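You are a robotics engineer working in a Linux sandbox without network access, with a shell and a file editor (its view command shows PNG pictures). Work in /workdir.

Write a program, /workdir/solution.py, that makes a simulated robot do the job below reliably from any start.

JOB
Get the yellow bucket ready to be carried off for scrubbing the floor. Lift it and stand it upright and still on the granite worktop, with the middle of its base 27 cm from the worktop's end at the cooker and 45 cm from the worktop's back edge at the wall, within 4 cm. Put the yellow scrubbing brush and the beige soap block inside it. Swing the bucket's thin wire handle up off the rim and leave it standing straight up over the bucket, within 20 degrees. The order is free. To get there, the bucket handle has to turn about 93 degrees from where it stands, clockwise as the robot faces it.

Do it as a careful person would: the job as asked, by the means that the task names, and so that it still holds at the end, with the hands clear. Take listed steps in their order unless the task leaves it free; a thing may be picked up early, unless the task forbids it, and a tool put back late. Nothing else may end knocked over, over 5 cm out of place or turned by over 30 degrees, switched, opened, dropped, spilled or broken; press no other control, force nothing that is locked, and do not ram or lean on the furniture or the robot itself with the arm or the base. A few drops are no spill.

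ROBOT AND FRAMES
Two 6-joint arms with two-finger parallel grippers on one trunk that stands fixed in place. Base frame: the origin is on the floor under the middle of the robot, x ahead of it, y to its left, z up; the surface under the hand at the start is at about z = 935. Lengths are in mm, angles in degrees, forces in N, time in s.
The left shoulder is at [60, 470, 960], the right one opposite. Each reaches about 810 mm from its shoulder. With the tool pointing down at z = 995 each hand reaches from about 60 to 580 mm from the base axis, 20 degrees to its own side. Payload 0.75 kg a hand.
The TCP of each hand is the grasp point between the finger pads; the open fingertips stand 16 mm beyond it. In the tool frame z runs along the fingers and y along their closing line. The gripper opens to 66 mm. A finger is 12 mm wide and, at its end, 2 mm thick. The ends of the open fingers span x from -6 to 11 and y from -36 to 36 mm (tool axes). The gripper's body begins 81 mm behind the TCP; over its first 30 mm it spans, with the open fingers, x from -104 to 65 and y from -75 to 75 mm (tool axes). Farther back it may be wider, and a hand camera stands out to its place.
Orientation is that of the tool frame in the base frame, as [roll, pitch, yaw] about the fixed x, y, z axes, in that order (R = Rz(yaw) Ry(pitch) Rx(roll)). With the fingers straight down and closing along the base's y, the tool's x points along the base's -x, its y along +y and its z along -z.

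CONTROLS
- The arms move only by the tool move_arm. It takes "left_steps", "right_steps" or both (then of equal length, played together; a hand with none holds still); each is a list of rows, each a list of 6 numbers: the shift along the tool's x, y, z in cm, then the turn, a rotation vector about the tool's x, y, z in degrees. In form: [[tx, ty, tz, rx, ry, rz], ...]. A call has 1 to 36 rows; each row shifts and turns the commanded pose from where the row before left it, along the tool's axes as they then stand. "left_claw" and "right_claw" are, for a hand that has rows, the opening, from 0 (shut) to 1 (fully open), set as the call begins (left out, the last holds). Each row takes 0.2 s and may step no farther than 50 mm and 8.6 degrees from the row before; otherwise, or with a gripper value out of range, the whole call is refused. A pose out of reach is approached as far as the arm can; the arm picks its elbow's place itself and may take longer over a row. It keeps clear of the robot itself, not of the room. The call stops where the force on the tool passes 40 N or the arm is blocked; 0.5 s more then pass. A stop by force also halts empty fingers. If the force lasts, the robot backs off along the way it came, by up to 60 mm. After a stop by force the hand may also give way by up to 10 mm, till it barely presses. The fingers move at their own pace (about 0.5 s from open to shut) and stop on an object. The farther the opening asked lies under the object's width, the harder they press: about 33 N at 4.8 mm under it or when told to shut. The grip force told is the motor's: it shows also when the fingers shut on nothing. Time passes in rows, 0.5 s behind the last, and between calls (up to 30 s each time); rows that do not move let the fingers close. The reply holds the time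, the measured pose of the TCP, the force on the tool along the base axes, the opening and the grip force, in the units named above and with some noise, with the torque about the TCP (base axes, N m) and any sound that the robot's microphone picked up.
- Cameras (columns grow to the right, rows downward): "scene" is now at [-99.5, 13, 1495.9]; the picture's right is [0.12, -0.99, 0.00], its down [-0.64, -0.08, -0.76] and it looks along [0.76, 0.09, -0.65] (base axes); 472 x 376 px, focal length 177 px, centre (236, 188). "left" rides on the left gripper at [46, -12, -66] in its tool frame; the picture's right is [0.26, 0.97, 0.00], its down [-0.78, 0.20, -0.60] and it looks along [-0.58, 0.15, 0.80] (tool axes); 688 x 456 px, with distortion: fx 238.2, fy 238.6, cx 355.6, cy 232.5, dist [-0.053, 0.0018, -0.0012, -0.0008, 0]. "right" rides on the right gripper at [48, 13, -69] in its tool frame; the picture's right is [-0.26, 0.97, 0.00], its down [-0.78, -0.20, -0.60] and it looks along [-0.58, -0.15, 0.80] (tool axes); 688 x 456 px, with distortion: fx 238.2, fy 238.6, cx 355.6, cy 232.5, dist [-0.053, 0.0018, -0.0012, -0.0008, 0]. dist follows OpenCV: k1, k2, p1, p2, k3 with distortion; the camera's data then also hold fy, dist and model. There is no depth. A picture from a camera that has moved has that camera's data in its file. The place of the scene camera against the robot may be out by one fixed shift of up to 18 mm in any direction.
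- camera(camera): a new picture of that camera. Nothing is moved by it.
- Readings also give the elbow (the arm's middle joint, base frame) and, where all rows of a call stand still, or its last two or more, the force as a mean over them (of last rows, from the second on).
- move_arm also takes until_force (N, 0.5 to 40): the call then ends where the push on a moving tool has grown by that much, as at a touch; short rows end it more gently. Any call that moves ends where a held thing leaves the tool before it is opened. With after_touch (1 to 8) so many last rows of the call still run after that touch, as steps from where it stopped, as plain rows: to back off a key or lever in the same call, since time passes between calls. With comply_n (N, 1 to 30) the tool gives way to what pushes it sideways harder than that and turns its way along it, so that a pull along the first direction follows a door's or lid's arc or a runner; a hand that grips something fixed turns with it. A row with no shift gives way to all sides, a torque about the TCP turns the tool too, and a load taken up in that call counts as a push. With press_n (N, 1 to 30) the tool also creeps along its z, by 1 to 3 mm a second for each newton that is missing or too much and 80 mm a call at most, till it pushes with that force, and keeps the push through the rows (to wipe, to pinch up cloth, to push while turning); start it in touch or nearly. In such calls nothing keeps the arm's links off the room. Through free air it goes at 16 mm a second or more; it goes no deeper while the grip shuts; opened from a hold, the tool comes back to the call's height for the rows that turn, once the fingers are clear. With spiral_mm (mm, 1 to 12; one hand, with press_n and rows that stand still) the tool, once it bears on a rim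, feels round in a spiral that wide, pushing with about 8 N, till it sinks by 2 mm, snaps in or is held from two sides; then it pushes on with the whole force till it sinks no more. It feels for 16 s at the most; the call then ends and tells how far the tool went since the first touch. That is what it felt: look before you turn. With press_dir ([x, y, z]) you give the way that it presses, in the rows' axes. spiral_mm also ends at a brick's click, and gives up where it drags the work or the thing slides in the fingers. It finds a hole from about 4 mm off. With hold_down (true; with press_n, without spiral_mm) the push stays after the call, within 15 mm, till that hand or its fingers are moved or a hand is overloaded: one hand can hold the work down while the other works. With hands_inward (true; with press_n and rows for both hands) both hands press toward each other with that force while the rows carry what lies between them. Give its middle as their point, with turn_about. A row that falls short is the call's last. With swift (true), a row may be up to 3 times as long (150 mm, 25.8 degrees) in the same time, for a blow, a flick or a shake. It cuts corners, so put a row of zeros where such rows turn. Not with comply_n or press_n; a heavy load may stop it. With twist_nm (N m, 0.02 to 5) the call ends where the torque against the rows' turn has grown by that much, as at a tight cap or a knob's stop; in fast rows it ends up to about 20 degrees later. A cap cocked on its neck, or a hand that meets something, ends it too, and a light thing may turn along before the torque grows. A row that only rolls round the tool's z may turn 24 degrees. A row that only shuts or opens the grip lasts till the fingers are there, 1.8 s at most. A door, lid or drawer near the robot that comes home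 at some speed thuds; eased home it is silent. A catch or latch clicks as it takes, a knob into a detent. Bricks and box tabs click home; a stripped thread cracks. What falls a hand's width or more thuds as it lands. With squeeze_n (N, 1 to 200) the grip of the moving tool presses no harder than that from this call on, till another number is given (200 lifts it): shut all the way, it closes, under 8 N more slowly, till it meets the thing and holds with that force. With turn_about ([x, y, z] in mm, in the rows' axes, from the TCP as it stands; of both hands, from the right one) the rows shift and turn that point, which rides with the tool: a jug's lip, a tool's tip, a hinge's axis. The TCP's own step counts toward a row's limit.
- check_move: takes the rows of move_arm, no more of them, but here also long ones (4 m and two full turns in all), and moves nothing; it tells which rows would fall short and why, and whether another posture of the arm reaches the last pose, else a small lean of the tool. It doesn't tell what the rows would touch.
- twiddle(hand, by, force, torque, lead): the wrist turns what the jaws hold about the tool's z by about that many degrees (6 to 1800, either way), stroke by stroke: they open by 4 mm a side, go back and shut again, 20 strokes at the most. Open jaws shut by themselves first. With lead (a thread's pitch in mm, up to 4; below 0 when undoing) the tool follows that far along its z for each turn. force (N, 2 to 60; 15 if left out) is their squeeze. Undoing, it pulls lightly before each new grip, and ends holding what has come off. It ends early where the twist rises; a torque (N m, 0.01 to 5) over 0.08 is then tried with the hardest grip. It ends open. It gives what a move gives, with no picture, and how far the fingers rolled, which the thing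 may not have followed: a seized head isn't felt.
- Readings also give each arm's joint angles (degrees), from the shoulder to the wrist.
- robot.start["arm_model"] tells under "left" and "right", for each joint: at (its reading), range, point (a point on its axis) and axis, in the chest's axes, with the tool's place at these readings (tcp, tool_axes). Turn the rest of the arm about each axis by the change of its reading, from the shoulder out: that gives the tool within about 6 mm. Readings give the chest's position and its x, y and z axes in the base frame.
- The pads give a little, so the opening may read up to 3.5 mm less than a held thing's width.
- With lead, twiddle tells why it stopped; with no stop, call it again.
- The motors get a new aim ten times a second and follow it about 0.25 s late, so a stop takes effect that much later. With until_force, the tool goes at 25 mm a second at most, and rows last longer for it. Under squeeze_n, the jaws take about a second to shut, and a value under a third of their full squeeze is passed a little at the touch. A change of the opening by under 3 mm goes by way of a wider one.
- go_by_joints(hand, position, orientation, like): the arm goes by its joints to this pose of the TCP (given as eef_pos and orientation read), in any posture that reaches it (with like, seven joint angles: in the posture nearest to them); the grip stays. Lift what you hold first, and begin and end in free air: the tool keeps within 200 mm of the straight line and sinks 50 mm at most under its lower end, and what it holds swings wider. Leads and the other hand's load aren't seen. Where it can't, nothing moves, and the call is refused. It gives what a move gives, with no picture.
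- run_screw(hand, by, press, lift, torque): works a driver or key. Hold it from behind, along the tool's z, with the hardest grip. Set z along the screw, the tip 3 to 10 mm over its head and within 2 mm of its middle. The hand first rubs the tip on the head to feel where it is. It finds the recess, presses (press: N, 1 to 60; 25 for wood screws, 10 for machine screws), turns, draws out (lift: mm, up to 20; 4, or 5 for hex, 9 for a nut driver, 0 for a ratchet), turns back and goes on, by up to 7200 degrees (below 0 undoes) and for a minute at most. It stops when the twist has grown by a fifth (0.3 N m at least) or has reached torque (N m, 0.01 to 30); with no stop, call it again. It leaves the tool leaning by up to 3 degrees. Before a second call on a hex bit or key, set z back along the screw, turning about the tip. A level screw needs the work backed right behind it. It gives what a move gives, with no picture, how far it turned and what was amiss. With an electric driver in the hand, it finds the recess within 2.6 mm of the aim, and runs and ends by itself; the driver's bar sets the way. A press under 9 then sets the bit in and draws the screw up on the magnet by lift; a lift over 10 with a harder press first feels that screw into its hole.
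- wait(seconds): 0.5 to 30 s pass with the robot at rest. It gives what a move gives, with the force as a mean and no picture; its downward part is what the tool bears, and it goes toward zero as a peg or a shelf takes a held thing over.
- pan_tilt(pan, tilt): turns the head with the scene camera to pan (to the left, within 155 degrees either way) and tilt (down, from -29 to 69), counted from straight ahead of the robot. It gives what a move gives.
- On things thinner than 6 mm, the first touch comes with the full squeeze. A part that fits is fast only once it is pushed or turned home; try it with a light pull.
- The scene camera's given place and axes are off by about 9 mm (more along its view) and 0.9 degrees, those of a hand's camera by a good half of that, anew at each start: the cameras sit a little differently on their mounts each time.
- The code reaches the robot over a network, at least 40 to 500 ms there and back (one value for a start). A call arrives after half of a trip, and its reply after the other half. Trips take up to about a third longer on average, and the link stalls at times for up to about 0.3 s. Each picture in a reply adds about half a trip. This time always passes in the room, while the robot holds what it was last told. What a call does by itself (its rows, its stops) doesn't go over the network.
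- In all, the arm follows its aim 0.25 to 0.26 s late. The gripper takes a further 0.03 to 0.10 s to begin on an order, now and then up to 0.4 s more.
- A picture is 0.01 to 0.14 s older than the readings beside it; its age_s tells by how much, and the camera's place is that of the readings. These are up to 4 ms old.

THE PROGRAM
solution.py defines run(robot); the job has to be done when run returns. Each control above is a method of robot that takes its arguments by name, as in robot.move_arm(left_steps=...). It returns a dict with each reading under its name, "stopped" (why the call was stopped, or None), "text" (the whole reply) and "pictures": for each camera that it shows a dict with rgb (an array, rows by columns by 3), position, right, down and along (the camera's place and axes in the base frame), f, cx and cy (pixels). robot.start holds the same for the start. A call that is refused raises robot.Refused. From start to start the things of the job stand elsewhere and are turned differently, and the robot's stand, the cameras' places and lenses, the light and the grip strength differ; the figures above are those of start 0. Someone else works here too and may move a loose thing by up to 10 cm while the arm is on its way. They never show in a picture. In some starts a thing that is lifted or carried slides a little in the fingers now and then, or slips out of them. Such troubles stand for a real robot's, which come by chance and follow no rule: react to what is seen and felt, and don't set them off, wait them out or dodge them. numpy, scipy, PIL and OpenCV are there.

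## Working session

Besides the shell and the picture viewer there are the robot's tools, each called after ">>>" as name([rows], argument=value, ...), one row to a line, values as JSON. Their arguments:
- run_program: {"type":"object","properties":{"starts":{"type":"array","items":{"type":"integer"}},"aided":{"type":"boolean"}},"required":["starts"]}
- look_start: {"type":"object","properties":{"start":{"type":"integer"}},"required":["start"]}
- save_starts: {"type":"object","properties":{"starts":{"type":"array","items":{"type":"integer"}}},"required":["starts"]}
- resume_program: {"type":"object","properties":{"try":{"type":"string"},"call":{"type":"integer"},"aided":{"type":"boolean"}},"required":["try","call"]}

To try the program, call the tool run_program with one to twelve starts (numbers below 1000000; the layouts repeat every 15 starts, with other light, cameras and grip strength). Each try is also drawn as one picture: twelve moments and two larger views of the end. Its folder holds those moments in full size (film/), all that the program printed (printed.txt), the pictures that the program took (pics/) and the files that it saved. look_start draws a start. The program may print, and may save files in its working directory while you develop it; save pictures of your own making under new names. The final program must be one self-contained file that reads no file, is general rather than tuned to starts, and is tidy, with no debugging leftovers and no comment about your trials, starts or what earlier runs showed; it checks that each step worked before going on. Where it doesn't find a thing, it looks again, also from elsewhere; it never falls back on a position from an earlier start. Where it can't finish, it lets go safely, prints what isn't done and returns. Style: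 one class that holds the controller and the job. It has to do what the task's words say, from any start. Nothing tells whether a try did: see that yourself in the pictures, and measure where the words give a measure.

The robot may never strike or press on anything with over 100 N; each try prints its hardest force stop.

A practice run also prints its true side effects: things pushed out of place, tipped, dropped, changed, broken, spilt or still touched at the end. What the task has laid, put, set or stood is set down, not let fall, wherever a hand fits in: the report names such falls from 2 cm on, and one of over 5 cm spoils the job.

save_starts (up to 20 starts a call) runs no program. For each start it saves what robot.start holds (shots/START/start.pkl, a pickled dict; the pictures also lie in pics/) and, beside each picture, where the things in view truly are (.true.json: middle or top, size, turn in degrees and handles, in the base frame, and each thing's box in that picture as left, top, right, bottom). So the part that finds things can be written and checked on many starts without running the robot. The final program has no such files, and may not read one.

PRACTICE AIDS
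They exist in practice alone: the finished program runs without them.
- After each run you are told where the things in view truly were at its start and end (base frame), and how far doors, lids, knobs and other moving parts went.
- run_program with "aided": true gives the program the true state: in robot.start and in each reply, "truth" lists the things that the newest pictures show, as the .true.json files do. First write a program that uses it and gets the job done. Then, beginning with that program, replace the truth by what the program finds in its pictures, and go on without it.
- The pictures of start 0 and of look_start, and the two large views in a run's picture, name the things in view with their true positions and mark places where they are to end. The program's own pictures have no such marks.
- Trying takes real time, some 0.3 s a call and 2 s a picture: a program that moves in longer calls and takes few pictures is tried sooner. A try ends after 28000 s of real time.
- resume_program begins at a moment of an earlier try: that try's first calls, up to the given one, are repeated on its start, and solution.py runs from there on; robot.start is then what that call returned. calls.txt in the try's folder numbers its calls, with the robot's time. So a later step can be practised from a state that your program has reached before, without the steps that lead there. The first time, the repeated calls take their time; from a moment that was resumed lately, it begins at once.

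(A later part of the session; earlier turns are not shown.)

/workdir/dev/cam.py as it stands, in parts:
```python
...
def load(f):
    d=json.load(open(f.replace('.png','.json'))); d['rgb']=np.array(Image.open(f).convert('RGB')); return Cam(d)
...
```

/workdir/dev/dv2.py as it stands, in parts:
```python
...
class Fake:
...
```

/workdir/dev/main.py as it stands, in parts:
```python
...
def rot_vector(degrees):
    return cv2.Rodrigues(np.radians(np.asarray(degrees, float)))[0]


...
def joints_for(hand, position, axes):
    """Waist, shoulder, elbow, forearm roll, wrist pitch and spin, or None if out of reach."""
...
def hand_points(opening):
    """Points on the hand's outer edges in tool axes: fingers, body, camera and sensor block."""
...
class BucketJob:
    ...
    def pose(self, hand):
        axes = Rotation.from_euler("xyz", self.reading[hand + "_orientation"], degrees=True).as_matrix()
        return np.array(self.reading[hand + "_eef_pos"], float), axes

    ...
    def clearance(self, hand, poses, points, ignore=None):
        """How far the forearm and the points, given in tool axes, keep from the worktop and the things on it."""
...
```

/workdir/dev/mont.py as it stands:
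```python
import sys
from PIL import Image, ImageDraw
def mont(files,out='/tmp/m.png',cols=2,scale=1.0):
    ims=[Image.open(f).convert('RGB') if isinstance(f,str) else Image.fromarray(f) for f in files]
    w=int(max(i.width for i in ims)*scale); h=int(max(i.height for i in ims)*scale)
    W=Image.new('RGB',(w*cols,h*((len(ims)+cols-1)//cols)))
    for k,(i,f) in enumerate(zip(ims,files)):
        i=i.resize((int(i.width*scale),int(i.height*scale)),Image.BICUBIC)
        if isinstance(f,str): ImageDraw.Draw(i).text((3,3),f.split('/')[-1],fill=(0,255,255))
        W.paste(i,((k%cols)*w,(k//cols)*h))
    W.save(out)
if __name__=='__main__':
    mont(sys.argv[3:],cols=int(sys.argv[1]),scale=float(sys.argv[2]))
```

View /tmp/m.png

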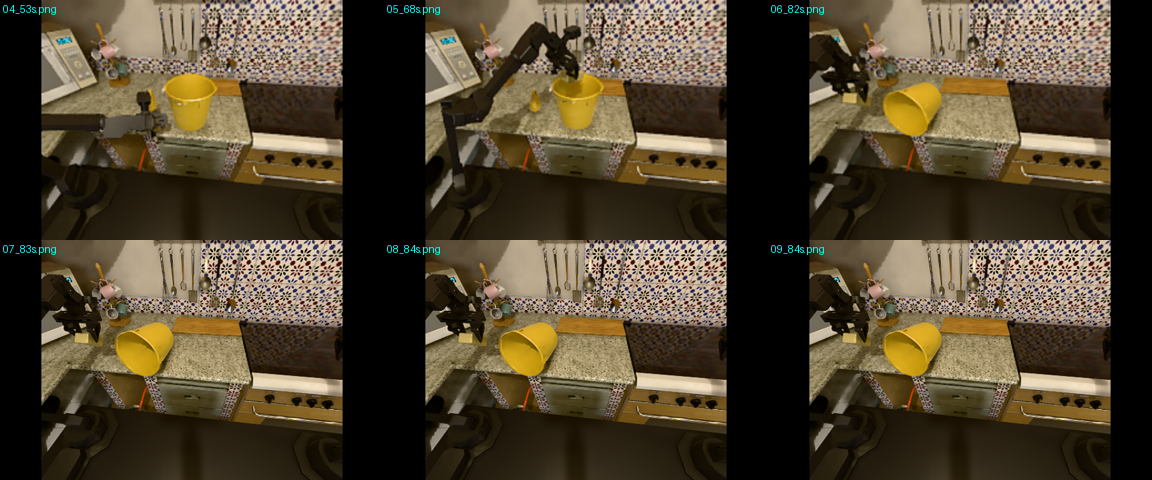

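```bash
cd /workdir/dev && grep -B22 -m1 "stow" ../runs/013_start3/trace.txt | grep -v "fit [sb][or]" | cut -c1-120 | tail -14; grep "^#33" ../runs/013_start3/trace.txt; cat > g3.py <<'EOF'
exec(open('dv2.py').read())
np.set_printoptions(precision=0)
L=pickle.load(open('../runs/013_start3/log.pkl','rb'))
j=BucketJob(Fake(L[0][2])); j.bucket.x=np.array([*[t for t in L[21][2]['truth'] if t['name']=='bucket'][0]['centre'][:2],949,0,0,0]); j.outside=[]
for n,m in ((32,31),(34,32)):
    j.reading=L[m][2]; p,R=j.pose('left'); print('call',n)
    for k,row in enumerate(L[n][1]['left_steps']):
        p=p+R@np.array(row[:3])*10; R=R@rot_vector(row[3:])
        if k%3==0: print(p,joints_for('left',p,R),round(j.clearance('left',[(p,R)],hand_points(66))))
EOF
python g3.py
```

```text
#8 r6 [420 -40 1145] e=[-2 -1 -3] w=56.0 
#9 r2 [422 -37 1154] e=[1 1 5] w=56.0 
#10 r2 [421 -38 1144] e=[-0 -0 -5] w=56.0 
#11 r2 [421 -39 1152] e=[-0 -1 3] w=56.0 
#12 r4 [422 -40 1154] e=[1 -2 5] w=4.7 B[491,-118,1057]y98t1
#13 r4 [420 -39 1183] e=[-2 1 -1] w=4.0 B[490,-120,1092]y97t2
#14 r25 [345 31 1172] e=[4 2 -12] w=4.0 B[440,85,1068]y177t1
#15 r7 [341 25 1158] e=[-0 -4 13] w=4.0 B[436,84,1059]y178t3
#16 r4 [341 25 1158] e=[-0 -4 12] w=55.4 B[439,86,1055]y178t0
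#17 r7 [355 -19 1218] e=[1 1 3] w=55.4 
#18 r34 [303 -467 1160] e=[3 3 1] w=55.4 
#19 fit bucket scene q0.91 err=[-2 -0 0] yaw -23 tilt [-0 0]
#19 goal [493 51] bucket [437 86] handle [85 12] angle None
#19 stow ['soap']
#33 fit bucket scene q0.92 err=[-3 -0 0] yaw -5 tilt [0 0]
call 32
[ 359.  272. 1025.] [-54. -10. 118.  43.  64. -83.] 31
[ 333.  287. 1042.] [-51. -16. 117.  33.  68. -63.] 57
[ 303.  295. 1059.] [-49. -22. 116.  22.  72. -42.] 62
[ 269.  298. 1078.] [-48. -28. 116.  11.  76. -21.] 76
[ 232.  298. 1101.] [-46. -34. 115.   1.  80.  -1.] 106
[ 266.  263. 1129.] [-46. -25. 104.   1.  81.  -1.] 78
[ 298.  230. 1156.] [-46. -17.  92.   0.  82.  -1.] 76
[ 329.  198. 1178.] [-45.  -9.  81.   0.  83.  -1.] 28
[ 359.  167. 1194.] [-45.  -1.  70.  -0.  84.  -0.] 15
[ 388.  137. 1203.] [-45.   7.  59.  -0.  85.  -0.] 25
[ 414.  110. 1207.] [-45.  14.  48.  -1.  86.  -0.] 28
call 34
[ 413.  111. 1236.] [-45.  15.  41.  -1.  88.  -0.] 58
[ 388.  138. 1232.] [-45.   7.  53.  -0.  87.  -1.] 54
[ 360.  166. 1221.] [-45.  -1.  64.   0.  86.  -1.] 44
[ 331.  196. 1205.] [-45.  -9.  76.   0.  84.  -1.] 32
[ 301.  227. 1183.] [-46. -17.  88.   1.  83.  -1.] 67
[ 270.  259. 1154.] [-46. -25.  99.   1.  82.  -1.] 97
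[ 239.  291. 1120.] [-46. -33. 111.   1.  81.  -1.] 99
[ 255.  299. 1086.] [-47. -30. 115.   8.  78. -15.] 83
[ 289.  297. 1066.] [-49. -24. 116.  19.  74. -35.] 65
[ 321.  291. 1047.] [-51. -18. 117.  29.  70. -56.] 58
[ 348.  279. 1031.] [-53. -12. 117.  40.  66. -76.] 41
```

```bash
cd /workdir/dev && for r in 013_start9 013_start2; do grep -A26 -m1 "raise_handle" ../runs/$r/trace.txt | grep -v "scene q" | sed 's/S\[[^ ]* //; s/R\[[^ ]* *//' | cut -c1-130; echo; done
```

```text
#173 raise_handle []
#173 plan_swing -> (5, 1)
#174 l24 [264 76 1213] e=[-4 -0 2] w=66.0 
#175 fit bucket hand q0.65 err=[-0 -5 5] yaw 0 tilt [-3 2]
#176 l4 [292 70 1189] e=[-3 -1 2] w=66.0 
#177 l2 [295 70 1187] e=[-1 -0 0] w=66.0 
#178 fit bucket hand q0.70 err=[-2 -4 3] yaw -0 tilt [-3 3]
#179 l5 [325 71 1162] e=[0 -0 1] w=66.0 
#180 grip -> [444 73 959 -181 -3 3]
#181 l6 [338 74 1173] e=[-2 -1 2] w=66.0 B[449,75,1055]y-88t0 H92
#182 l2 [340 74 1172] e=[0 -0 0] w=66.0 
#183 l36 [452 75 1297] e=[0 2 1] w=66.0 H-10
#184 l4 [451 76 1271] e=[1 4 1] w=66.0 H-93
#185 l2 [450 73 1270] e=[0 1 -1] w=66.0 
#186 l4 [450 72 1269] e=[0 -0 -1] w=0.0 
#187 l4 [450 72 1269] e=[1 -0 -2] w=65.5 
#188 l8 [361 77 1280] e=[-0 -3 -2] w=65.5 
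#188 TROUBLE in raise_handle: the fingers missed the handle's grip
#189 l35 [300 469 1160] e=[-1 -1 2] w=65.5 
#190 goal [508 51] bucket [450 75] handle [6 31] angle None
#190 raise_handle []
#190 TROUBLE in plan_swing: the hand cannot get under the handle
#190 TROUBLE in raise_handle: the hand cannot get under the handle
#191 goal [507 51] bucket [451 75] handle [5 29] angle None
#191 carry_by_rim []

#91 raise_handle []
#91 plan_swing -> (0, 1)
#92 l23 [251 129 1212] e=[-1 -2 -3] w=66.0 
#93 fit bucket hand q0.70 err=[-2 4 -6] yaw -2 tilt [-0 -8]
#94 l4 [285 114 1182] e=[-2 -1 -3] w=66.0 
#95 l2 [287 115 1185] e=[-0 -1 -0] w=66.0 
#96 fit bucket hand q0.72 err=[-2 5 -7] yaw 3 tilt [0 -8]
#97 l6 [314 114 1155] e=[-0 -0 1] w=66.0 
#98 grip -> [427 98 945 171 0 -8]
#99 l6 [324 114 1159] e=[-1 -1 0] w=66.0 B[436,87,1055]y-99t0 H92
#100 l36 [435 98 1285] e=[-1 0 2] w=66.0 H-3
#101 l4 [433 99 1259] e=[-0 1 1] w=66.0 H-4
#102 l4 [432 99 1259] e=[-1 2 1] w=0.0 B[436,86,1055]y-99t0 H-93
#103 l4 [432 99 1259] e=[-1 2 2] w=66.0 
#104 l7 [348 112 1284] e=[0 0 0] w=66.0 
#104 TROUBLE in raise_handle: the fingers missed the handle's grip
#105 l32 [303 470 1159] e=[3 -0 2] w=66.0 
#106 goal [479 63] bucket [428 95] handle [11 33] angle None
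#106 raise_handle []
#106 TROUBLE in plan_swing: the hand cannot get under the handle
#106 TROUBLE in raise_handle: the hand cannot get under the handle
#107 goal [479 63] bucket [428 95] handle [9 31] angle None
#107 carry_by_rim []
#107 plan_rim_carry -> ('left', (150, 40, -1), 90)
#108 l36 [366 192 1209] e=[1 -2 -2] w=56.0 
```

```bash
cd /workdir/dev && wc -l main.py && sed -n 1,380p main.py
```

```text
1068 main.py
"""Puts the soap and the brush in the bucket, raises its handle and stands it at its place on the worktop.

The empty bucket is first carried by its rim to where the left hand can reach its floor, with the handle
turned towards that hand. It is loaded there, the handle is swung up, and it is carried to its place by it.
Lengths are in mm and angles in degrees; a pose is a position and a matrix of tool axes.
"""
import itertools
import math
from types import SimpleNamespace

import cv2
import numpy as np
from scipy.spatial.transform import Rotation

UP = np.array([0.0, 0.0, 1.0])
SHOULDER = {"left": np.array([60.0, 470.0, 960.0]), "right": np.array([60.0, -470.0, 960.0])}
UPPER_ARM, FOREARM, HAND, ELBOW_KINK = 305.9, 300.0, 199.7, 11.31
FINGERTIP, FULLY_OPEN = 16.0, 66.0

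TABLE, WORKTOP_DEPTH, WORKTOP_THICKNESS = 949.0, 615.0, 30.0
FROM_END, FROM_BACK, PLACE_TOLERANCE, HANDLE_TOLERANCE = 270.0, 450.0, 40.0, 20.0

FLOOR, PIVOT, RIM = 3.0, 196.0, 212.0
HANDLE_RADIUS, HANDLE_AT_REST, GRIP_RADIUS = 117.0, 93.0, 7.0
AROUND = np.arange(0.0, 360.0, 3.0)
LIFT, DROOP = 35.0, 8.0
MOST_STEPS = 12


class Trouble(Exception):
    """A step did not work out; the job looks again and goes on from what it sees."""


class Awkward(Trouble):
    """A step cannot be done while the bucket stands as it does."""


# Geometry

def unit(v):
    return np.asarray(v, float) / np.linalg.norm(v)


def way_to(azimuth):
    return np.array([math.cos(math.radians(azimuth)), math.sin(math.radians(azimuth)), 0.0])


def azimuth_of(v):
    return math.degrees(math.atan2(v[1], v[0]))


def apart(a, b):
    return math.hypot(a[0] - b[0], a[1] - b[1])


def at_height(place, height):
    return np.array([place[0], place[1], height])


def wrap(angle, period=360.0):
    return (angle + period / 2) % period - period / 2


def rot_y(angle):
    c, s = math.cos(math.radians(angle)), math.sin(math.radians(angle))
    return np.array([[c, 0.0, s], [0.0, 1.0, 0.0], [-s, 0.0, c]])


def rot_z(angle):
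    c, s = math.cos(math.radians(angle)), math.sin(math.radians(angle))
    return np.array([[c, -s, 0.0], [s, c, 0.0], [0.0, 0.0, 1.0]])


def rot_vector(degrees):
    return cv2.Rodrigues(np.radians(np.asarray(degrees, float)))[0]


def turn_of(matrix):
    return Rotation.from_matrix(matrix).as_rotvec(degrees=True)


def tool(heading, lean, sideways=0.0):
    """Tool axes with the fingers down, leaning towards a heading and to its left, and closing across it."""
    return rot_vector(way_to(heading) * sideways) @ rot_z(heading) @ rot_y(180.0 - lean)


def tool_from(fingers, closing):
    z = unit(fingers)
    y = unit(closing - z * (z @ closing))
    return np.column_stack([np.cross(y, z), y, z])


def backed(pose, distance):
    return pose[0] - distance * pose[1][:, 2], pose[1]


def raised(pose, height):
    return pose[0] + height * UP, pose[1]


def between(start, way, step, turn):
    """The poses along straight lines from start through way, at most step mm and turn degrees apart."""
    poses, (p0, r0) = [], start
    for p1, r1 in way:
        swing = turn_of(r0.T @ r1)
        count = max(1, math.ceil(max(np.linalg.norm(p1 - p0) / step, np.linalg.norm(swing) / turn)))
        poses += [(p0 + (p1 - p0) * k / count, r0 @ rot_vector(swing * k / count)) for k in range(1, count + 1)]
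        p0, r0 = p1, r1
    return poses


# The arm

def joints_for(hand, position, axes):
    """Waist, shoulder, elbow, forearm roll, wrist pitch and spin, or None if out of reach."""
    x, y, z = position - HAND * axes[:, 2] - SHOULDER[hand]
    span = math.sqrt(x * x + y * y + z * z)
    if not 150.0 < span < UPPER_ARM + FOREARM - 0.5:
        return None
    waist = math.degrees(math.atan2(y, x))
    line = math.atan2(math.hypot(x, y), z)
    upper = math.degrees(line - math.acos((UPPER_ARM ** 2 + span ** 2 - FOREARM ** 2) / (2 * UPPER_ARM * span)))
    fore = math.degrees(line + math.acos((FOREARM ** 2 + span ** 2 - UPPER_ARM ** 2) / (2 * FOREARM * span)))
    m = (rot_z(waist) @ rot_y(fore)).T @ axes
    wrist = [math.atan2(m[1, 2], m[0, 2]), math.acos(max(-1.0, min(1.0, m[2, 2]))), math.atan2(m[2, 1], -m[2, 0])]
    return np.array([waist, upper - ELBOW_KINK, fore - upper + ELBOW_KINK, *np.degrees(wrist)])


def pose_for(hand, q):
    upper, fore = rot_z(q[0]) @ rot_y(q[1] + ELBOW_KINK), rot_z(q[0]) @ rot_y(q[1] + q[2])
    axes = fore @ rot_z(q[3]) @ rot_y(q[4]) @ rot_z(q[5])
    return SHOULDER[hand] + UPPER_ARM * upper[:, 2] + FOREARM * fore[:, 2] + HAND * axes[:, 2], axes


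def ease(hand, *poses):
    """How far, in degrees, a run of poses keeps from the joints' limits, the stretched arm and the straight wrist."""
    least, spin = 99.0, None
    for pose in poses:
        q = joints_for(hand, *pose)
        if q is None or spin is not None and abs(q[5] - spin) > 180.0:
            return -99.0
        spin = q[5]
        least = min(least, q[1] + 60.0, q[2] - 28.0, 165.0 - q[2], 100.0 - abs(q[3]), q[4] - 12.0, 119.0 - q[4], 165.0 - abs(spin))
    return least


def hand_points(opening):
    """Points on the hand's outer edges in tool axes: fingers, body, camera and sensor block."""
    w = opening / 2
    chains = [[(6, w, 16), (25, w + 25, -45), (25, w + 42, -81), (30, 50, -115), (25, 25, -200)],
              [(-4, w, 16), (-22, w + 25, -45), (-22, w + 42, -81), (-30, 50, -115), (-25, 25, -200)],
              [(63, 0, -76), (63, 25, -76), (63, 25, -111), (30, 25, -150)],
              [(-30, 21, -81), (-104, 21, -88), (-104, 21, -135), (-30, 21, -150)]]
    half = np.vstack([np.linspace(a, b, 5) for chain in chains for a, b in zip(chain, chain[1:])])
    return np.vstack([half, half * [1, -1, 1]])


def arm_points(hand, pose, points):
    """Points given in tool axes, and the forearm's underside, in the base frame."""
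    q = joints_for(hand, *pose)
    forearm = rot_z(q[0]) @ rot_y(q[1] + q[2])
    underside = np.linspace((24.0, 0.0, 0.0), (32.0, 0.0, -200.0), 12) @ forearm.T - HAND * pose[1][:, 2]
    return np.vstack([points @ pose[1].T, underside]) + pose[0]


# Shapes of the things, as convex parts standing on z = 0

def ring(radius, height, count=48):
    angle = np.arange(count) * 2 * np.pi / count
    return np.column_stack([radius * np.cos(angle), radius * np.sin(angle), np.full(count, float(height))])


def prism(half_outline, low, high, bevel):
    """A plate, mirrored about the x axis, with its top and bottom edges bevelled."""
    full = np.vstack([half_outline, np.array(half_outline) * [1, -1]])
    small = full * (1.0 - bevel / np.abs(full).max(0))
    levels = ((small, low), (full, low + bevel), (full, high - bevel), (small, high))
    return np.vstack([np.insert(points, 2, z, axis=1) for points, z in levels])


def block_parts(length, width, height):
    x, y = length / 2, width / 2
    return [prism([(-x, y - 2.5), (-x + 2.5, y), (x - 2.5, y), (x, y - 2.5)], 0.0, height, 2.5)]


def brush_parts():
    plate = prism([(-81, 16), (-78, 24), (-69, 28), (43, 28), (57, 25), (78, 9), (81.5, 3)], 26.0, 37.5, 3.0)
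    oval = np.vstack([ring(math.cos(a), math.sin(a), 8) for a in np.radians([-75, -35, 0, 35, 75])])[:, [0, 2, 1]] * [8, 14, 8]
    loop = [oval + [x, 0, z] for x, z in ((58, 35), (49.5, 67), (38, 76), (-53, 76), (-64, 67), (-63, 35))]
    return [plate] + [np.vstack(pair) for pair in zip(loop, loop[1:])]


def bristle_ends():
    return np.array([(x, y, 0.0) for x, y in ((-76, 22), (-76, -22), (0, 30), (0, -30), (50, 26), (50, -26), (76, 0))])


def bucket_parts():
    """Wall and lip; the spout points along -x and the handle rests along +x."""
    spout = 6.8 * np.exp(-((np.arange(96) * 3.75 - 180.0) / 12.0) ** 2)
    lip = [ring(radius + spout, height, 96) for radius, height in ((108.4, 204.3), (108.4, 210), (106.4, 212))]
    return [np.vstack([ring(77.4, 0), ring(80.4, 4), ring(105, 205)]), np.vstack(lip)]


def grip_parts(angle):
    """The handle's white grip, on a bucket as above, with the handle at an angle from upright."""
    rings = np.vstack([ring(radius, end, 16) for radius, end in ((5.5, -30), (7, -28.5), (7, 28.5), (5.5, 30))])
    return [(rings[:, [0, 2, 1]] + HANDLE_RADIUS * UP) @ rot_y(angle).T + PIVOT * UP]


def finger_parts(opening, whole=False):
    """The two fingers in tool axes: their pointed halves, or with whole also their backs."""
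    def section(x0, x1, y0, y1, z):
        return np.array([[x, opening / 2 + y, z] for x in (x0, x1) for y in (y0, y1)], float)

    parts = [np.vstack([section(-3.4, 6.8, 0.3, 1.2, 16), section(-21.6, 18.9, 4.8, 23.3, -40)])]
    if whole:
        parts.append(np.vstack([section(-22, 23, 4, 27, -38), section(-26, 30, 4, 34, -46), section(-26, 30, 4, 42, -60)]))
    return parts + [part * [1, -1, 1] for part in parts]


def gap_in_bucket(centre, points):
    """How far points that are meant to be in or over the bucket keep from its wall and rim."""
    x, y, z = (points - centre[:3]).T
    return np.maximum(75.6 + 0.127 * np.minimum(z, RIM) - np.hypot(x, y), z - RIM).min()


def rim_pose(centre, side, lean, flip, droop=0.0):
    """Pinching the rim at an azimuth, the fingers lying in the wall and leaning along it, or making up for a droop."""
    wall = rot_z(side) @ rot_y(7.0 + droop)
    fingers = wall @ [0.0, math.sin(math.radians(lean)), -math.cos(math.radians(lean))]
    point = centre[:3] + (RIM - 4.0) * UP + 104.5 * way_to(side) + 14.0 * fingers
    return point, tool_from(fingers, flip * wall[:, 0])


def handle_pose(centre, side, angle, lean, skew, flip, depth, below):
    """The jaws round the handle's grip, which lies depth from their tips and below their middle."""
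    grip = centre[:3] + PIVOT * UP + HANDLE_RADIUS * rot_z(side) @ rot_y(angle)[:, 2]
    frame = rot_z(side) @ rot_y(lean) @ rot_vector([skew, 0.0, 0.0])
    fingers, upper = -frame[:, 2], -frame[:, 0]
    return grip + (depth - FINGERTIP) * fingers + below * upper, tool_from(fingers, flip * upper)


# Pictures

def view_of(picture, by_hand):
    u, _, vt = np.linalg.svd(np.column_stack([picture["right"], picture["down"], picture["along"]]))
    rgb, eye = np.asarray(picture["rgb"], np.float32), np.array(picture["position"], float)
    return SimpleNamespace(
        rgb=rgb, by_hand=by_hand, eye=eye, tcp=eye, axes=u @ vt, free=np.ones(rgb.shape[:2], np.float32),
        focal=np.array([picture["f"], picture.get("fy", picture["f"])]), centre=np.array([picture["cx"], picture["cy"]]),
        dist=np.array(picture.get("dist", np.zeros(5)), float))


def project(view, points):
    local = (np.asarray(points, float) - view.eye) @ view.axes
    depth = np.maximum(local[..., 2], 0.4 * np.linalg.norm(local[..., :2], axis=-1) + 1e-6)
    x, y = local[..., 0] / depth, local[..., 1] / depth
    k1, k2, p1, p2, k3 = view.dist
    r2 = x * x + y * y
    radial = 1 + r2 * (k1 + r2 * (k2 + r2 * k3))
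    bent = [x * radial + 2 * p1 * x * y + p2 * (r2 + 2 * x * x), y * radial + p1 * (r2 + 2 * y * y) + 2 * p2 * x * y]
    return np.stack(bent, -1) * view.focal + view.centre


def sample(image, pixels):
    """The image's values at a grid of pixels; 0 beyond its borders."""
    pixels = np.asarray(pixels, np.float32)
    return cv2.remap(image, np.ascontiguousarray(pixels[..., 0]), np.ascontiguousarray(pixels[..., 1]), cv2.INTER_LINEAR)


def covered(view, parts, margin):
    """The pixels that convex parts cover, widened by a margin."""
    mask = np.zeros(view.free.shape, np.uint8)
    for part in parts:
        cv2.fillConvexPoly(mask, cv2.convexHull(project(view, part).round().astype(np.int32)), 1)
    return cv2.dilate(mask, np.ones((2 * margin + 1,) * 2))


def as_seen(view, parts, x):
    """Parts set at x[:3] and turned by x[3], as they look to a camera whose hand is tilted by x[4:6] unread."""
    turn, tilt = rot_z(x[3]), rot_vector([x[4], x[5], 0.0])
    return [(part @ turn.T + x[:3] - view.tcp) @ tilt + view.tcp for part in parts]


def granite_samples(view):
    x, y = np.meshgrid(np.arange(360.0, 680.0, 8), np.arange(-150.0, 560.0, 8))
    pixels = project(view, np.dstack([x, y, np.full_like(x, TABLE)]))
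    colours = sample(cv2.GaussianBlur(view.rgb, (0, 0), 1.5), pixels).reshape(-1, 3)
    red, green, blue = colours.T
    return colours[(green > 60) & (blue > 0.6 * green) & (blue < 0.95 * green) & (red < 1.3 * green)]


def tint(view, granite):
    """Adds each pixel's brightness, redness and blueness, all 1 on the granite, and its warmth, 0 there."""
    rgb = cv2.GaussianBlur(view.rgb, (0, 0), 0.6) / np.float32(granite) + 0.03
    view.light, view.red, view.blue = rgb[..., 1], rgb[..., 0] / rgb[..., 1], rgb[..., 2] / rgb[..., 1]
    view.warmth = view.light * (1.0 - view.blue) + 0.15 * (np.minimum(view.light, 1.0) - 1.0)


def all_of(*margins):
    """A score for each pixel: +1 where all margins are well above 0, -1 where one is well below."""
    return np.clip(np.minimum.reduce(margins), -1.0, 1.0)


def yellow_score(view):
    yellow = np.maximum((0.56 - view.blue) / 0.15, (view.warmth - 0.4) / 0.12)
    return all_of(yellow, (1.30 - 0.12 * view.blue - view.red) / 0.04, (view.light - 0.33) / 0.12)


def beige_score(view):
    return all_of((view.warmth - 0.12) / 0.06, (0.54 - view.warmth) / 0.06, (1.22 - view.red) / 0.04)


def granite_score(view):
    light, red, blue = (cv2.GaussianBlur(image, (0, 0), 0.7) for image in (view.light, view.red, view.blue))
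    return all_of((0.06 - np.abs(red - 1.0)) / 0.03, (0.16 - np.abs(blue - 0.98)) / 0.08, (light - 0.4) / 0.15)


def white_score(view):
    return all_of((view.blue - 0.65) / 0.15, (view.light - 0.4) / 0.15)


def finger_score(view):
    return all_of((0.45 - cv2.medianBlur(view.light * np.maximum(view.red, 1.0), 3)) / 0.2)


def outline(parts, eye, count):
    """Points on the silhouette of convex parts seen from eye: the two corners each lies between, and its share."""
    corners = np.vstack(parts) - eye
    along = unit((corners / np.linalg.norm(corners, axis=1)[:, None]).mean(0))
    local = corners @ tool_from(along, np.cross(along, [0.31, 0.77, 0.56]))
    flat = local[:, :2] / np.maximum(local[:, 2:], 1.0)
    firsts = np.cumsum([0] + [len(part) for part in parts])
    hulls = [a + cv2.convexHull(flat[a:b].astype(np.float32), returnPoints=False).ravel() for a, b in zip(firsts, firsts[1:])]
    sight = local / np.linalg.norm(local, axis=1)[:, None]
    runs = [np.r_[0, np.cumsum(np.linalg.norm(sight[np.roll(h, -1)] - sight[h], axis=1))] for h in hulls]
    gap = sum(run[-1] for run in runs) / count
    found = []
    for hull, run in zip(hulls, runs):
        at = np.interp(np.arange(gap / 2, run[-1], gap), run, np.arange(len(run)))
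        a, b, share = hull[at.astype(int)], np.roll(hull, -1)[at.astype(int)], at % 1.0
        point = local[a] + (local[b] - local[a]) * share[:, None]
        point = point[:, :2] / np.maximum(point[:, 2:], 1.0)
        free = np.ones(len(a), bool)
        for other in hulls:
            if other is not hull:
                edge, to = flat[np.roll(other, -1)] - flat[other], point[:, None] - flat[other]
                free &= (edge[:, 0] * to[..., 1] - edge[:, 1] * to[..., 0]).min(1) < 0
        found.append((a[free], b[free], share[free]))
    return [np.concatenate(column) for column in zip(*found)]


def find_edges(score, pixels, normals, reach, band):
    """Along each normal, the offset at which the score steps from +1 to -1 (else nan), and whether it is in view."""
    steps = np.arange(-reach - band, reach + band + 1.0)
    profile = sample(score, pixels[:, None] + normals[:, None] * steps[:, None])
    total = np.cumsum(np.insert(profile, 0, 0.0, axis=1), axis=1)
    at = np.arange(band, len(steps) - band)
    inside, outside = (total[:, at] - total[:, at - band]) / band, (total[:, at + 1 + band] - total[:, at + 1]) / band
    strength, is_edge = inside - outside, (inside > 0.35) & (outside < -0.35)
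    best = np.argmax(strength * is_edge - 0.4 * np.abs(steps[at]) / reach, axis=1)
    row, inner = np.arange(len(pixels)), np.clip(best, 1, len(at) - 2)
    low, mid, high = strength[row, inner - 1], strength[row, inner], strength[row, inner + 1]
    offset = steps[at][inner] + np.clip((high - low) / np.maximum(2 * (2 * mid - low - high), 1e-3), -1, 1)
    seen = (np.abs(profile[:, reach:reach + 2 * band + 1]) > 0.02).mean(1) > 0.8
    return np.where(is_edge[row, best], offset, np.nan), seen


def match_outline(view, score, parts, reach, count=300):
    a, b, share = outline(parts, view.eye, count)
    corners = np.vstack(parts)
    edge = corners[b] - corners[a]
    points = corners[a] + edge * share[:, None]
    pixels = project(view, points)
    along = project(view, points + 0.2 * edge / np.linalg.norm(edge, axis=1)[:, None]) - pixels
    normals = along[:, ::-1] * [1, -1] / np.maximum(np.linalg.norm(along, axis=1), 1e-9)[:, None]
    offset, seen = find_edges(score, pixels, normals, reach, 4 if view.by_hand else 2)
    return SimpleNamespace(a=a, b=b, share=share, pixels=pixels, normals=normals, offset=offset, seen=seen)
```

```bash
cd /workdir/dev && sed -n 380,720p main.py
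```

```text
def fit_outline(view, score, parts_at, guess, spread, reaches):
    """Fits the numbers x of a model so that the silhouette of parts_at(x) lies on the score's edges.

    The quality is the share of the outline in view that then matches, and less if little is in view."""
    guess, spread = np.array(guess, float), np.asarray(spread, float)
    x = guess.copy()
    grain = max(1.0, 0.9 * view.focal[0] / np.linalg.norm(np.vstack(parts_at(x)).mean(0) - view.eye))
    for reach in reaches:
        m = match_outline(view, score, parts_at(x), reach)
        ok = ~np.isnan(m.offset)
        if ok.sum() < 8:
            return SimpleNamespace(x=x, quality=0.0)
        aim = (m.pixels[ok] * m.normals[ok]).sum(1) + m.offset[ok]

        def misses(values):
            corners = np.vstack(parts_at(values))
            a, b = corners[m.a[ok]], corners[m.b[ok]]
            return (project(view, a + (b - a) * m.share[ok, None]) * m.normals[ok]).sum(1) - aim

        miss = misses(x)
        slopes = np.column_stack([(misses(x + 0.05 * d) - miss) / 0.05 for d in np.eye(len(x))])
        change = np.zeros(len(x))
        for scale in np.maximum(np.array([0.8, 0.5, 0.3, 0.25]) * reach, grain):
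            weight = 30.0 / max(ok.sum(), 30) / (scale ** 2 + (miss + slopes @ change) ** 2)
            normal = (slopes.T * weight) @ slopes + np.diag(spread ** -2.0)
            change = -np.linalg.solve(normal, slopes.T @ (weight * miss) + (x - guess) / spread ** 2)
        x = x + change
    m = match_outline(view, score, parts_at(x), 4)
    close = np.abs(m.offset) < 1.5 + grain
    return SimpleNamespace(x=x, quality=np.sum(1.0 - np.abs(m.offset[close]) / grain / 10.0) / max((m.seen | close).sum(), 50))


def likely_places(view, score, parts, yaws, low, high, count):
    """The places and turns, within a box on the worktop, where the parts would cover most of the score."""
    random, points = np.random.default_rng(0), []
    sizes = np.array([np.prod(np.sort(np.ptp(part, axis=0))[1:]) for part in parts])
    for part, share in zip(parts, sizes / sizes.sum()):
        a, b = part[random.integers(len(part), size=(2, math.ceil(60 * share)))]
        points.append(0.9 * (a + (b - a) * random.random((len(a), 1)) ** 3) + 0.1 * part.mean(0))
    grid = np.stack(np.meshgrid(np.arange(low[0], high[0], 10.0), np.arange(low[1], high[1], 10.0), [TABLE]), -1).reshape(-1, 3)
    cover = np.array([sample(score, project(view, grid[:, None] + np.vstack(points) @ rot_z(yaw).T)).mean(1) for yaw in yaws])
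    places = []
    while len(places) < count and cover.max() > 0.1:
        turn, spot = np.unravel_index(np.argmax(cover), cover.shape)
        places.append(np.array([*grid[spot], yaws[turn], 0.0, 0.0]))
        cover[np.ix_(np.abs(wrap(yaws - yaws[turn])) < 40.0, np.linalg.norm(grid - grid[spot], axis=1) < 50.0)] = 0.0
    return places


def granite_edge(view, axis, places, along, height=TABLE):
    """Going through places on one base axis, where the granite ends; judged over a stretch along the other axis."""
    grid = np.meshgrid(places, along)[::1 - 2 * axis]
    pixels = project(view, np.dstack([*grid, np.full(grid[0].shape, height)]))
    seen = sample(view.free, pixels)
    profile = (sample(granite_score(view), pixels) * seen).sum(0) / np.maximum(seen.sum(0), 4.0)
    step = np.convolve(profile, np.r_[-np.ones(20), 0.0, np.ones(20)] / 20, "valid")
    return places[20 + np.argmax(step)] if step.max() > 0.6 else None


def handle_votes(view, x):
    """For each azimuth of AROUND, how well a handle resting there explains what shows against the bucket's wall."""
    heights = np.arange(152.0, 201.0, 1.5)
    points = np.array(as_seen(view, [ring(114.0, z, len(AROUND)) for z in heights], np.r_[x[:3], 0.0, x[4:]]))
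    pixels = project(view, points)
    pale = sample(view.blue, pixels)
    wall = np.median(pale[heights < 172], axis=0)
    above = pale[heights > 174] - wall
    sight = view.eye - points[-1]
    facing = (ring(1.0, 0.0, len(AROUND)) * sight).sum(1) / np.linalg.norm(sight[:, :2], axis=1)
    seen = (facing > 0.55) & (sample(view.free, pixels).min(0) > 0.9) & (wall < 0.55)
    wire, grip = seen * all_of((above.max(0) - 0.07) / 0.05), seen * all_of((above.sum(0) - 5.5) / 1.5)
    off = np.abs(wrap(AROUND[:, None] - AROUND))
    return (off < 91.0) @ wire + (off < 14.0) @ grip


def standing_angle(view, earlier, x):
    """The angle of a standing handle, from where a view differs from earlier ones with the handle down, or None."""
    level = np.median(view.rgb)
    change = np.min([np.abs(cv2.GaussianBlur(view.rgb - rgb * level / np.median(rgb), (0, 0), 0.7)).mean(2) for rgb in earlier], axis=0)
    angles = np.arange(-44.0, 45.0, 2.0)
    axis = np.linspace((0.0, -28.0, HANDLE_RADIUS), (0.0, 28.0, HANDLE_RADIUS), 11)
    grips = np.array(as_seen(view, [axis @ rot_y(angle).T + PIVOT * UP for angle in angles], x))
    strength = np.minimum(sample(change, project(view, grips)), 0.3 * level).mean(1) / level
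    return angles[np.argmax(strength)] if strength.max() > 0.1 else None


class BucketJob:
    def __init__(self, robot):
        self.robot = robot
        self.reading = robot.start
        self.home = {hand: self.pose(hand) for hand in SHOULDER}
        self.meant, self.told = dict(self.home), dict(self.home)
        self.sense = {hand: np.zeros(6) for hand in SHOULDER}
        self.trim = {hand: np.zeros(6) for hand in SHOULDER}
        self.tilt = {hand: np.zeros(2) for hand in SHOULDER}
        self.mount = {hand: SimpleNamespace(x=np.zeros(3), quality=0.0) for hand in SHOULDER}
        self.granite = {}
        self.load, self.held = [], None

        self.bucket = SimpleNamespace(name="bucket", parts=bucket_parts(), score=yellow_score, x=None,
                                      spread=[30, 30, 5, 5, 3, 3])
        self.soap = SimpleNamespace(name="soap", parts=block_parts(85.0, 55.0, 38.0), score=beige_score, x=None, period=180.0,
                                    spread=[20, 20, 3, 20, 1.2, 1.2], feet=np.zeros((0, 3)), grasp=27.0, width=55.0, sideways=0.8)
        self.brush = SimpleNamespace(name="brush", parts=brush_parts(), score=yellow_score, x=None, period=360.0,
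                                     spread=[20, 20, 2, 20, 0.6, 0.6], feet=bristle_ends(), grasp=76.0, width=27.0, sideways=0.15)
        self.outside = [self.soap, self.brush]
        self.votes = np.zeros(len(AROUND))
        self.handle_angle = None
        self.earlier = []
        self.front = self.goal = self.surveyed = None

    # Moving the arms

    def pose(self, hand):
        axes = Rotation.from_euler("xyz", self.reading[hand + "_orientation"], degrees=True).as_matrix()
        return np.array(self.reading[hand + "_eef_pos"], float), axes

    def opening(self, hand):
        return self.reading[hand + "_gripper_width"]

    def lead(self, hand, pose, q):
        """The pose to command so that the soft, sticking joints come to rest at the given one."""
        reach = apart(backed(pose, 100.0)[0], SHOULDER[hand]) / 500.0 - 0.8
        sag = np.array([0.0, 0.8 + 2.1 * reach, -0.05 - 1.1 * reach, 0.0, 0.23, 0.0])
        friction = np.array([0.14, 0.92 + 0.7 * reach, 0.48, 0.12, 0.23, 0.2])
        return pose_for(hand, q - sag + friction * self.sense[hand] + self.trim[hand])

    def play(self, hand, aims, opening=None, **options):
        """Sends commanded poses as rows."""
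        rows, (p, r) = [], self.told[hand]
        for p1, r1 in between(self.told[hand], aims, 48.0, 8.3):
            rows.append([float(v) for v in (*(r.T @ (p1 - p) / 10.0), *turn_of(r.T @ r1))])
            p, r = p1, r1
        if opening is not None:
            options[hand + "_claw"] = float(min(opening / FULLY_OPEN, 1.0))
        self.told[hand] = (p, r)
        for first in range(0, len(rows), 36):
            self.reading = self.robot.move_arm(**{hand + "_steps": rows[first:first + 36]}, **options)
            if self.reading["stopped"]:
                self.meant[hand] = self.told[hand] = self.pose(hand)
                self.trim[hand][:] = 0.0
                raise Trouble(self.reading["stopped"])

    def move(self, hand, *way, step=30.0, turn=7.0, within=None, **options):
        """Goes through the poses in straight lines; with within, settles that near the last one."""
        poses = between(self.meant[hand], way, step, turn)
        if ease(hand, *poses) < min(ease(hand, self.meant[hand]) - 2.0, -6.0):
            raise Trouble(f"the {hand} hand cannot reach there")
        aims, extreme = [], joints_for(hand, *self.meant[hand])
        for pose in poses:
            q = joints_for(hand, *pose)
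            change = wrap(q - extreme)
            moved = (np.abs(change) > 0.15) | (change * self.sense[hand] > 0)
            self.sense[hand][moved] = np.sign(change[moved])
            extreme = np.where(moved, q, extreme)
            aims.append(self.lead(hand, pose, q))
        self.meant[hand] = way[-1]
        self.play(hand, aims, **options)
        if within:
            self.settle(hand, within)

    def settle(self, hand, within):
        pose = self.meant[hand]
        goal = joints_for(hand, *pose)
        for _ in range(3):
            now = joints_for(hand, *self.pose(hand))
            if now is None or not within < np.linalg.norm(self.pose(hand)[0] - pose[0]) < 15.0:
                return
            short = wrap(goal - now)
            off = np.abs(short) > np.array([0.06, 0.08, 0.12, 0.3, 0.25, 0.6])
            self.sense[hand][off] = np.sign(short[off])
            self.trim[hand] = np.clip(self.trim[hand] + 0.8 * short * off, -2.0, 2.0)
            self.play(hand, [self.lead(hand, pose, goal)] * 2)

    def grip(self, hand, opening, **options):
        self.play(hand, [self.told[hand]] * 4, opening, **options)
        return self.opening(hand)

    def clearance(self, hand, poses, points, ignore=None):
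        """How far the forearm and the points, given in tool axes, keep from the worktop and the things on it."""
        cloud = np.vstack([arm_points(hand, pose, points) for pose in poses])
        height = cloud[:, 2] - TABLE
        gaps = [height]
        for thing in self.outside:
            if thing is not ignore and thing is not self.held and thing.x is not None:
                size = np.abs(np.vstack(thing.parts)).max(0)
                gaps.append((np.abs((cloud - at_height(thing.x, TABLE)) @ rot_z(thing.x[3])) - size).max(1))
        if self.bucket is not ignore and self.bucket.x is not None:
            radius = np.linalg.norm(cloud[:, :2] - self.bucket.x[:2], axis=1)
            top = RIM if self.handle_angle is None else PIVOT + HANDLE_RADIUS + GRIP_RADIUS
            gaps.append(np.maximum(radius - np.minimum(81.0 + 0.19 * height, 122.0), height - top))
        return np.min(gaps)

    def travel(self, hand, pose, opening=None, **options):
        """Goes to a pose by the joints, directly if that keeps clear of things, else by a way round."""
        if ease(hand, pose) < -6.0:
            raise Trouble(f"the {hand} hand cannot reach there")
        start, end = joints_for(hand, *self.meant[hand]), joints_for(hand, *pose)
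        points = np.vstack([hand_points(FULLY_OPEN), *self.load])
        high, drawn_in = (5.0, 45.0, 0.0, 85.0), (-35.0, 115.0, 0.0, 80.0)
        routes = [[]] + [[np.r_[q[0], posture, q[5]] for q in ends]
                         for posture in (high, drawn_in) for ends in ([start], [end], [start, end])]

        def poses_on(route):
            stops = [start, *route, end]
            return [pose_for(hand, a + (b - a) * share) for a, b in zip(stops, stops[1:])
                    for share in np.linspace(0, 1, 2 + int(np.max(np.abs(b - a) / [3.5, 3.5, 4, 6, 6, 7])))[1:]]

        enough = min(30.0, self.clearance(hand, [self.meant[hand], pose], points) - 3.0)
        best = max(routes, key=lambda route: min(self.clearance(hand, poses_on(route), points), enough))
        self.trim[hand][:] = 0.0
        self.move(hand, *poses_on(best), step=45.0, turn=8.0, opening=opening, **options)

    def back_off(self, hand, distance, rise=0.0):
        """Rises and draws the hand back along its fingers, as far as it can up to the distance."""
        for share in np.arange(1.0, 0.0, -0.1):
            risen = raised(self.meant[hand], rise * share)
            if ease(hand, risen, backed(risen, distance * share)) > -4.0:
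                return self.move(hand, risen, backed(risen, distance * share), step=15.0)

    def go_home(self):
        for hand, pose in self.home.items():
            if np.linalg.norm(self.meant[hand][0] - pose[0]) > 5.0:
                self.travel(hand, pose)

    def levelled(self, hand, pose):
        """The pose to be read when the hand truly has the given one, by the tilt that its camera has shown."""
        return pose[0], rot_vector([*-self.tilt[hand], 0.0]) @ pose[1]

    # Looking

    def look(self, camera):
        view = view_of(self.robot.camera(camera=camera)["pictures"][camera], camera in SHOULDER)
        samples = granite_samples(view)
        if len(samples) > max(len(self.granite.get(camera, [])), 250):
            self.granite[camera] = samples
        tint(view, np.median(self.granite.get(camera, self.granite["scene"]), axis=0))
        if view.by_hand:
            self.allow_for_hand(camera, view)
        else:
            points = np.vstack([hand_points(FULLY_OPEN), *self.load])
            view.free -= covered(view, [points @ axes.T + position for position, axes in self.meant.values()], 3)
        return view

    def allow_for_hand(self, hand, view):
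        """Finds the camera's true place on the hand from the fingers, and masks them and what they hold."""
        view.tcp, axes = self.pose(hand)
        opening = self.opening(hand)

        def on_hand(parts):
            return [part @ axes.T + view.tcp for part in parts]

        if self.mount[hand].quality < 0.55 and opening > 45.0 and not self.load:
            fit = fit_outline(view, finger_score(view), lambda x: on_hand([part - x for part in finger_parts(opening)]),
                              np.zeros(3), [6, 4, 6], (40, 24, 14, 8, 4))
            if fit.quality > max(self.mount[hand].quality, 0.35):
                self.mount[hand] = fit
        view.eye = view.eye + axes @ self.mount[hand].x
        dark = (view.light < 0.3) | (view.blue > 1.1) & (view.light < 0.8)
        fingers = cv2.dilate(covered(view, on_hand(finger_parts(opening, whole=True)), 12) & dark, np.ones((9, 9)))
        view.free = 1.0 - (fingers | covered(view, on_hand(self.load), 20)).astype(np.float32)

    def fit(self, view, thing, guesses):
        """The best fit of a thing's outline to a picture, starting from each guess, or None."""
        score = thing.score(view) * view.free
        if thing is not self.bucket:
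            score *= 1 - covered(view, as_seen(view, self.bucket.parts, self.bucket.x), 2)
        spread, reaches = (thing.spread, (40, 20, 10, 5, 3)) if view.by_hand else ([30, 30, 1, thing.spread[3], 0.01, 0.01], (5, 3, 2))
        fits = [fit_outline(view, score, lambda x: as_seen(view, thing.parts, x), guess, spread, reaches) for guess in guesses]
        best = max(fits, key=lambda fit: fit.quality, default=None)
        return best if best is not None and best.quality > 0.5 else None

    def search(self, view, thing, low=(290.0, -300.0), high=(800.0, 650.0)):
        if thing is self.bucket:
            yaws, count, score = np.array([self.handle_side()[0]]), 1, thing.score(view) * view.free
        else:
            yaws, count = np.arange(0.0, thing.period, 20.0), 5
            score = thing.score(view) * view.free * (1 - covered(view, as_seen(view, self.bucket.parts, self.bucket.x), 2))
        return likely_places(view, score, thing.parts, yaws, low, high, count)

    def handle_side(self):
        """The azimuth at which the handle rests, and how far that may be off."""
        weights = np.exp((self.votes - self.votes.max()) / 1.5)
        side = azimuth_of(weights @ ring(1.0, 0.0, len(AROUND)))
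        return side, math.sqrt(weights @ wrap(AROUND - side) ** 2 / weights.sum())

    def note_handle(self, view):
        if self.handle_angle is None:
            self.votes = 0.8 * self.votes + handle_votes(view, self.bucket.x)
        self.bucket.x[3] = self.handle_side()[0]

    def note_turn(self, turn):
        self.votes = np.roll(self.votes, round(turn / 3.0))

    def survey(self):
        """Finds the bucket, the worktop's edges and the things outside the bucket in a picture from the head."""
        view = self.look("scene")
        found = self.fit(view, self.bucket, self.search(view, self.bucket))
        if found is None:
            raise Trouble("the bucket is not to be seen")
        self.bucket.x = np.r_[found.x[:3], self.handle_side()[0], 0.0, 0.0]
        if self.handle_angle is not None:
            self.handle_angle = standing_angle(view, self.earlier, self.bucket.x)
            self.votes *= 0.1 if self.handle_angle is None else 1.0
        if self.handle_angle is None:
            self.earlier.append(view.rgb)
        self.note_handle(view)
        view.free *= 1 - covered(view, as_seen(view, self.bucket.parts, found.x), 2)
        front = granite_edge(view, 0, np.arange(520.0, 150.0, -2.0), np.arange(0.0, 520.0, 8.0), TABLE - WORKTOP_THICKNESS)
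        back = granite_edge(view, 0, np.arange(700.0, 1100.0, 2.0), np.arange(250.0, 520.0, 8.0))
        if front is None or back is None:
            raise Trouble("the worktop's edges are not to be seen")
        end = granite_edge(view, 1, np.arange(0.0, -400.0, -2.0), np.arange(front + 30.0, front + 500.0, 8.0))
        if end is None:
            raise Trouble("the worktop's end is not to be seen")
        self.front = 0.9 * front + 0.1 * (back - WORKTOP_DEPTH)
        self.goal = np.array([self.front + WORKTOP_DEPTH - FROM_BACK, end - 3.0 + FROM_END, TABLE])
        self.surveyed = at_height(found.x, TABLE)
        for thing in self.outside:
            found = self.fit(view, thing, self.search(view, thing, (self.front + 10.0, end)))
            thing.x = found and found.x

    def look_closer(self, hand, thing):
        """Refits a thing from the hand's camera. Returns how far it is from where it was thought to be."""
        view, before = self.look(hand), thing.x
        guess = np.r_[before[:2], TABLE, before[3], self.tilt[hand]]
        found = self.fit(view, thing, [guess])
        if found is None or found.quality < (0.6 if thing is self.bucket else 0.75):
            found = self.fit(view, thing, [guess] + self.search(view, thing, before[:2] - 130.0, before[:2] + 130.0))
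        if found is None:
            raise Trouble(f"the {thing.name} is not where it was")
        thing.x, self.tilt[hand] = found.x, found.x[4:]
        if thing is self.bucket:
            self.note_handle(view)
            thing.x[2] += 0.3 * (TABLE - thing.x[2])
            return apart(before, found.x)
        return apart(before, found.x) + 0.5 * abs(wrap(before[3] - found.x[3], 180.0))

    def close_in(self, hand, thing, aim, stops, opening):
        """Nears the pose that aim gives along the fingers, correcting it by a look at each stop."""
```

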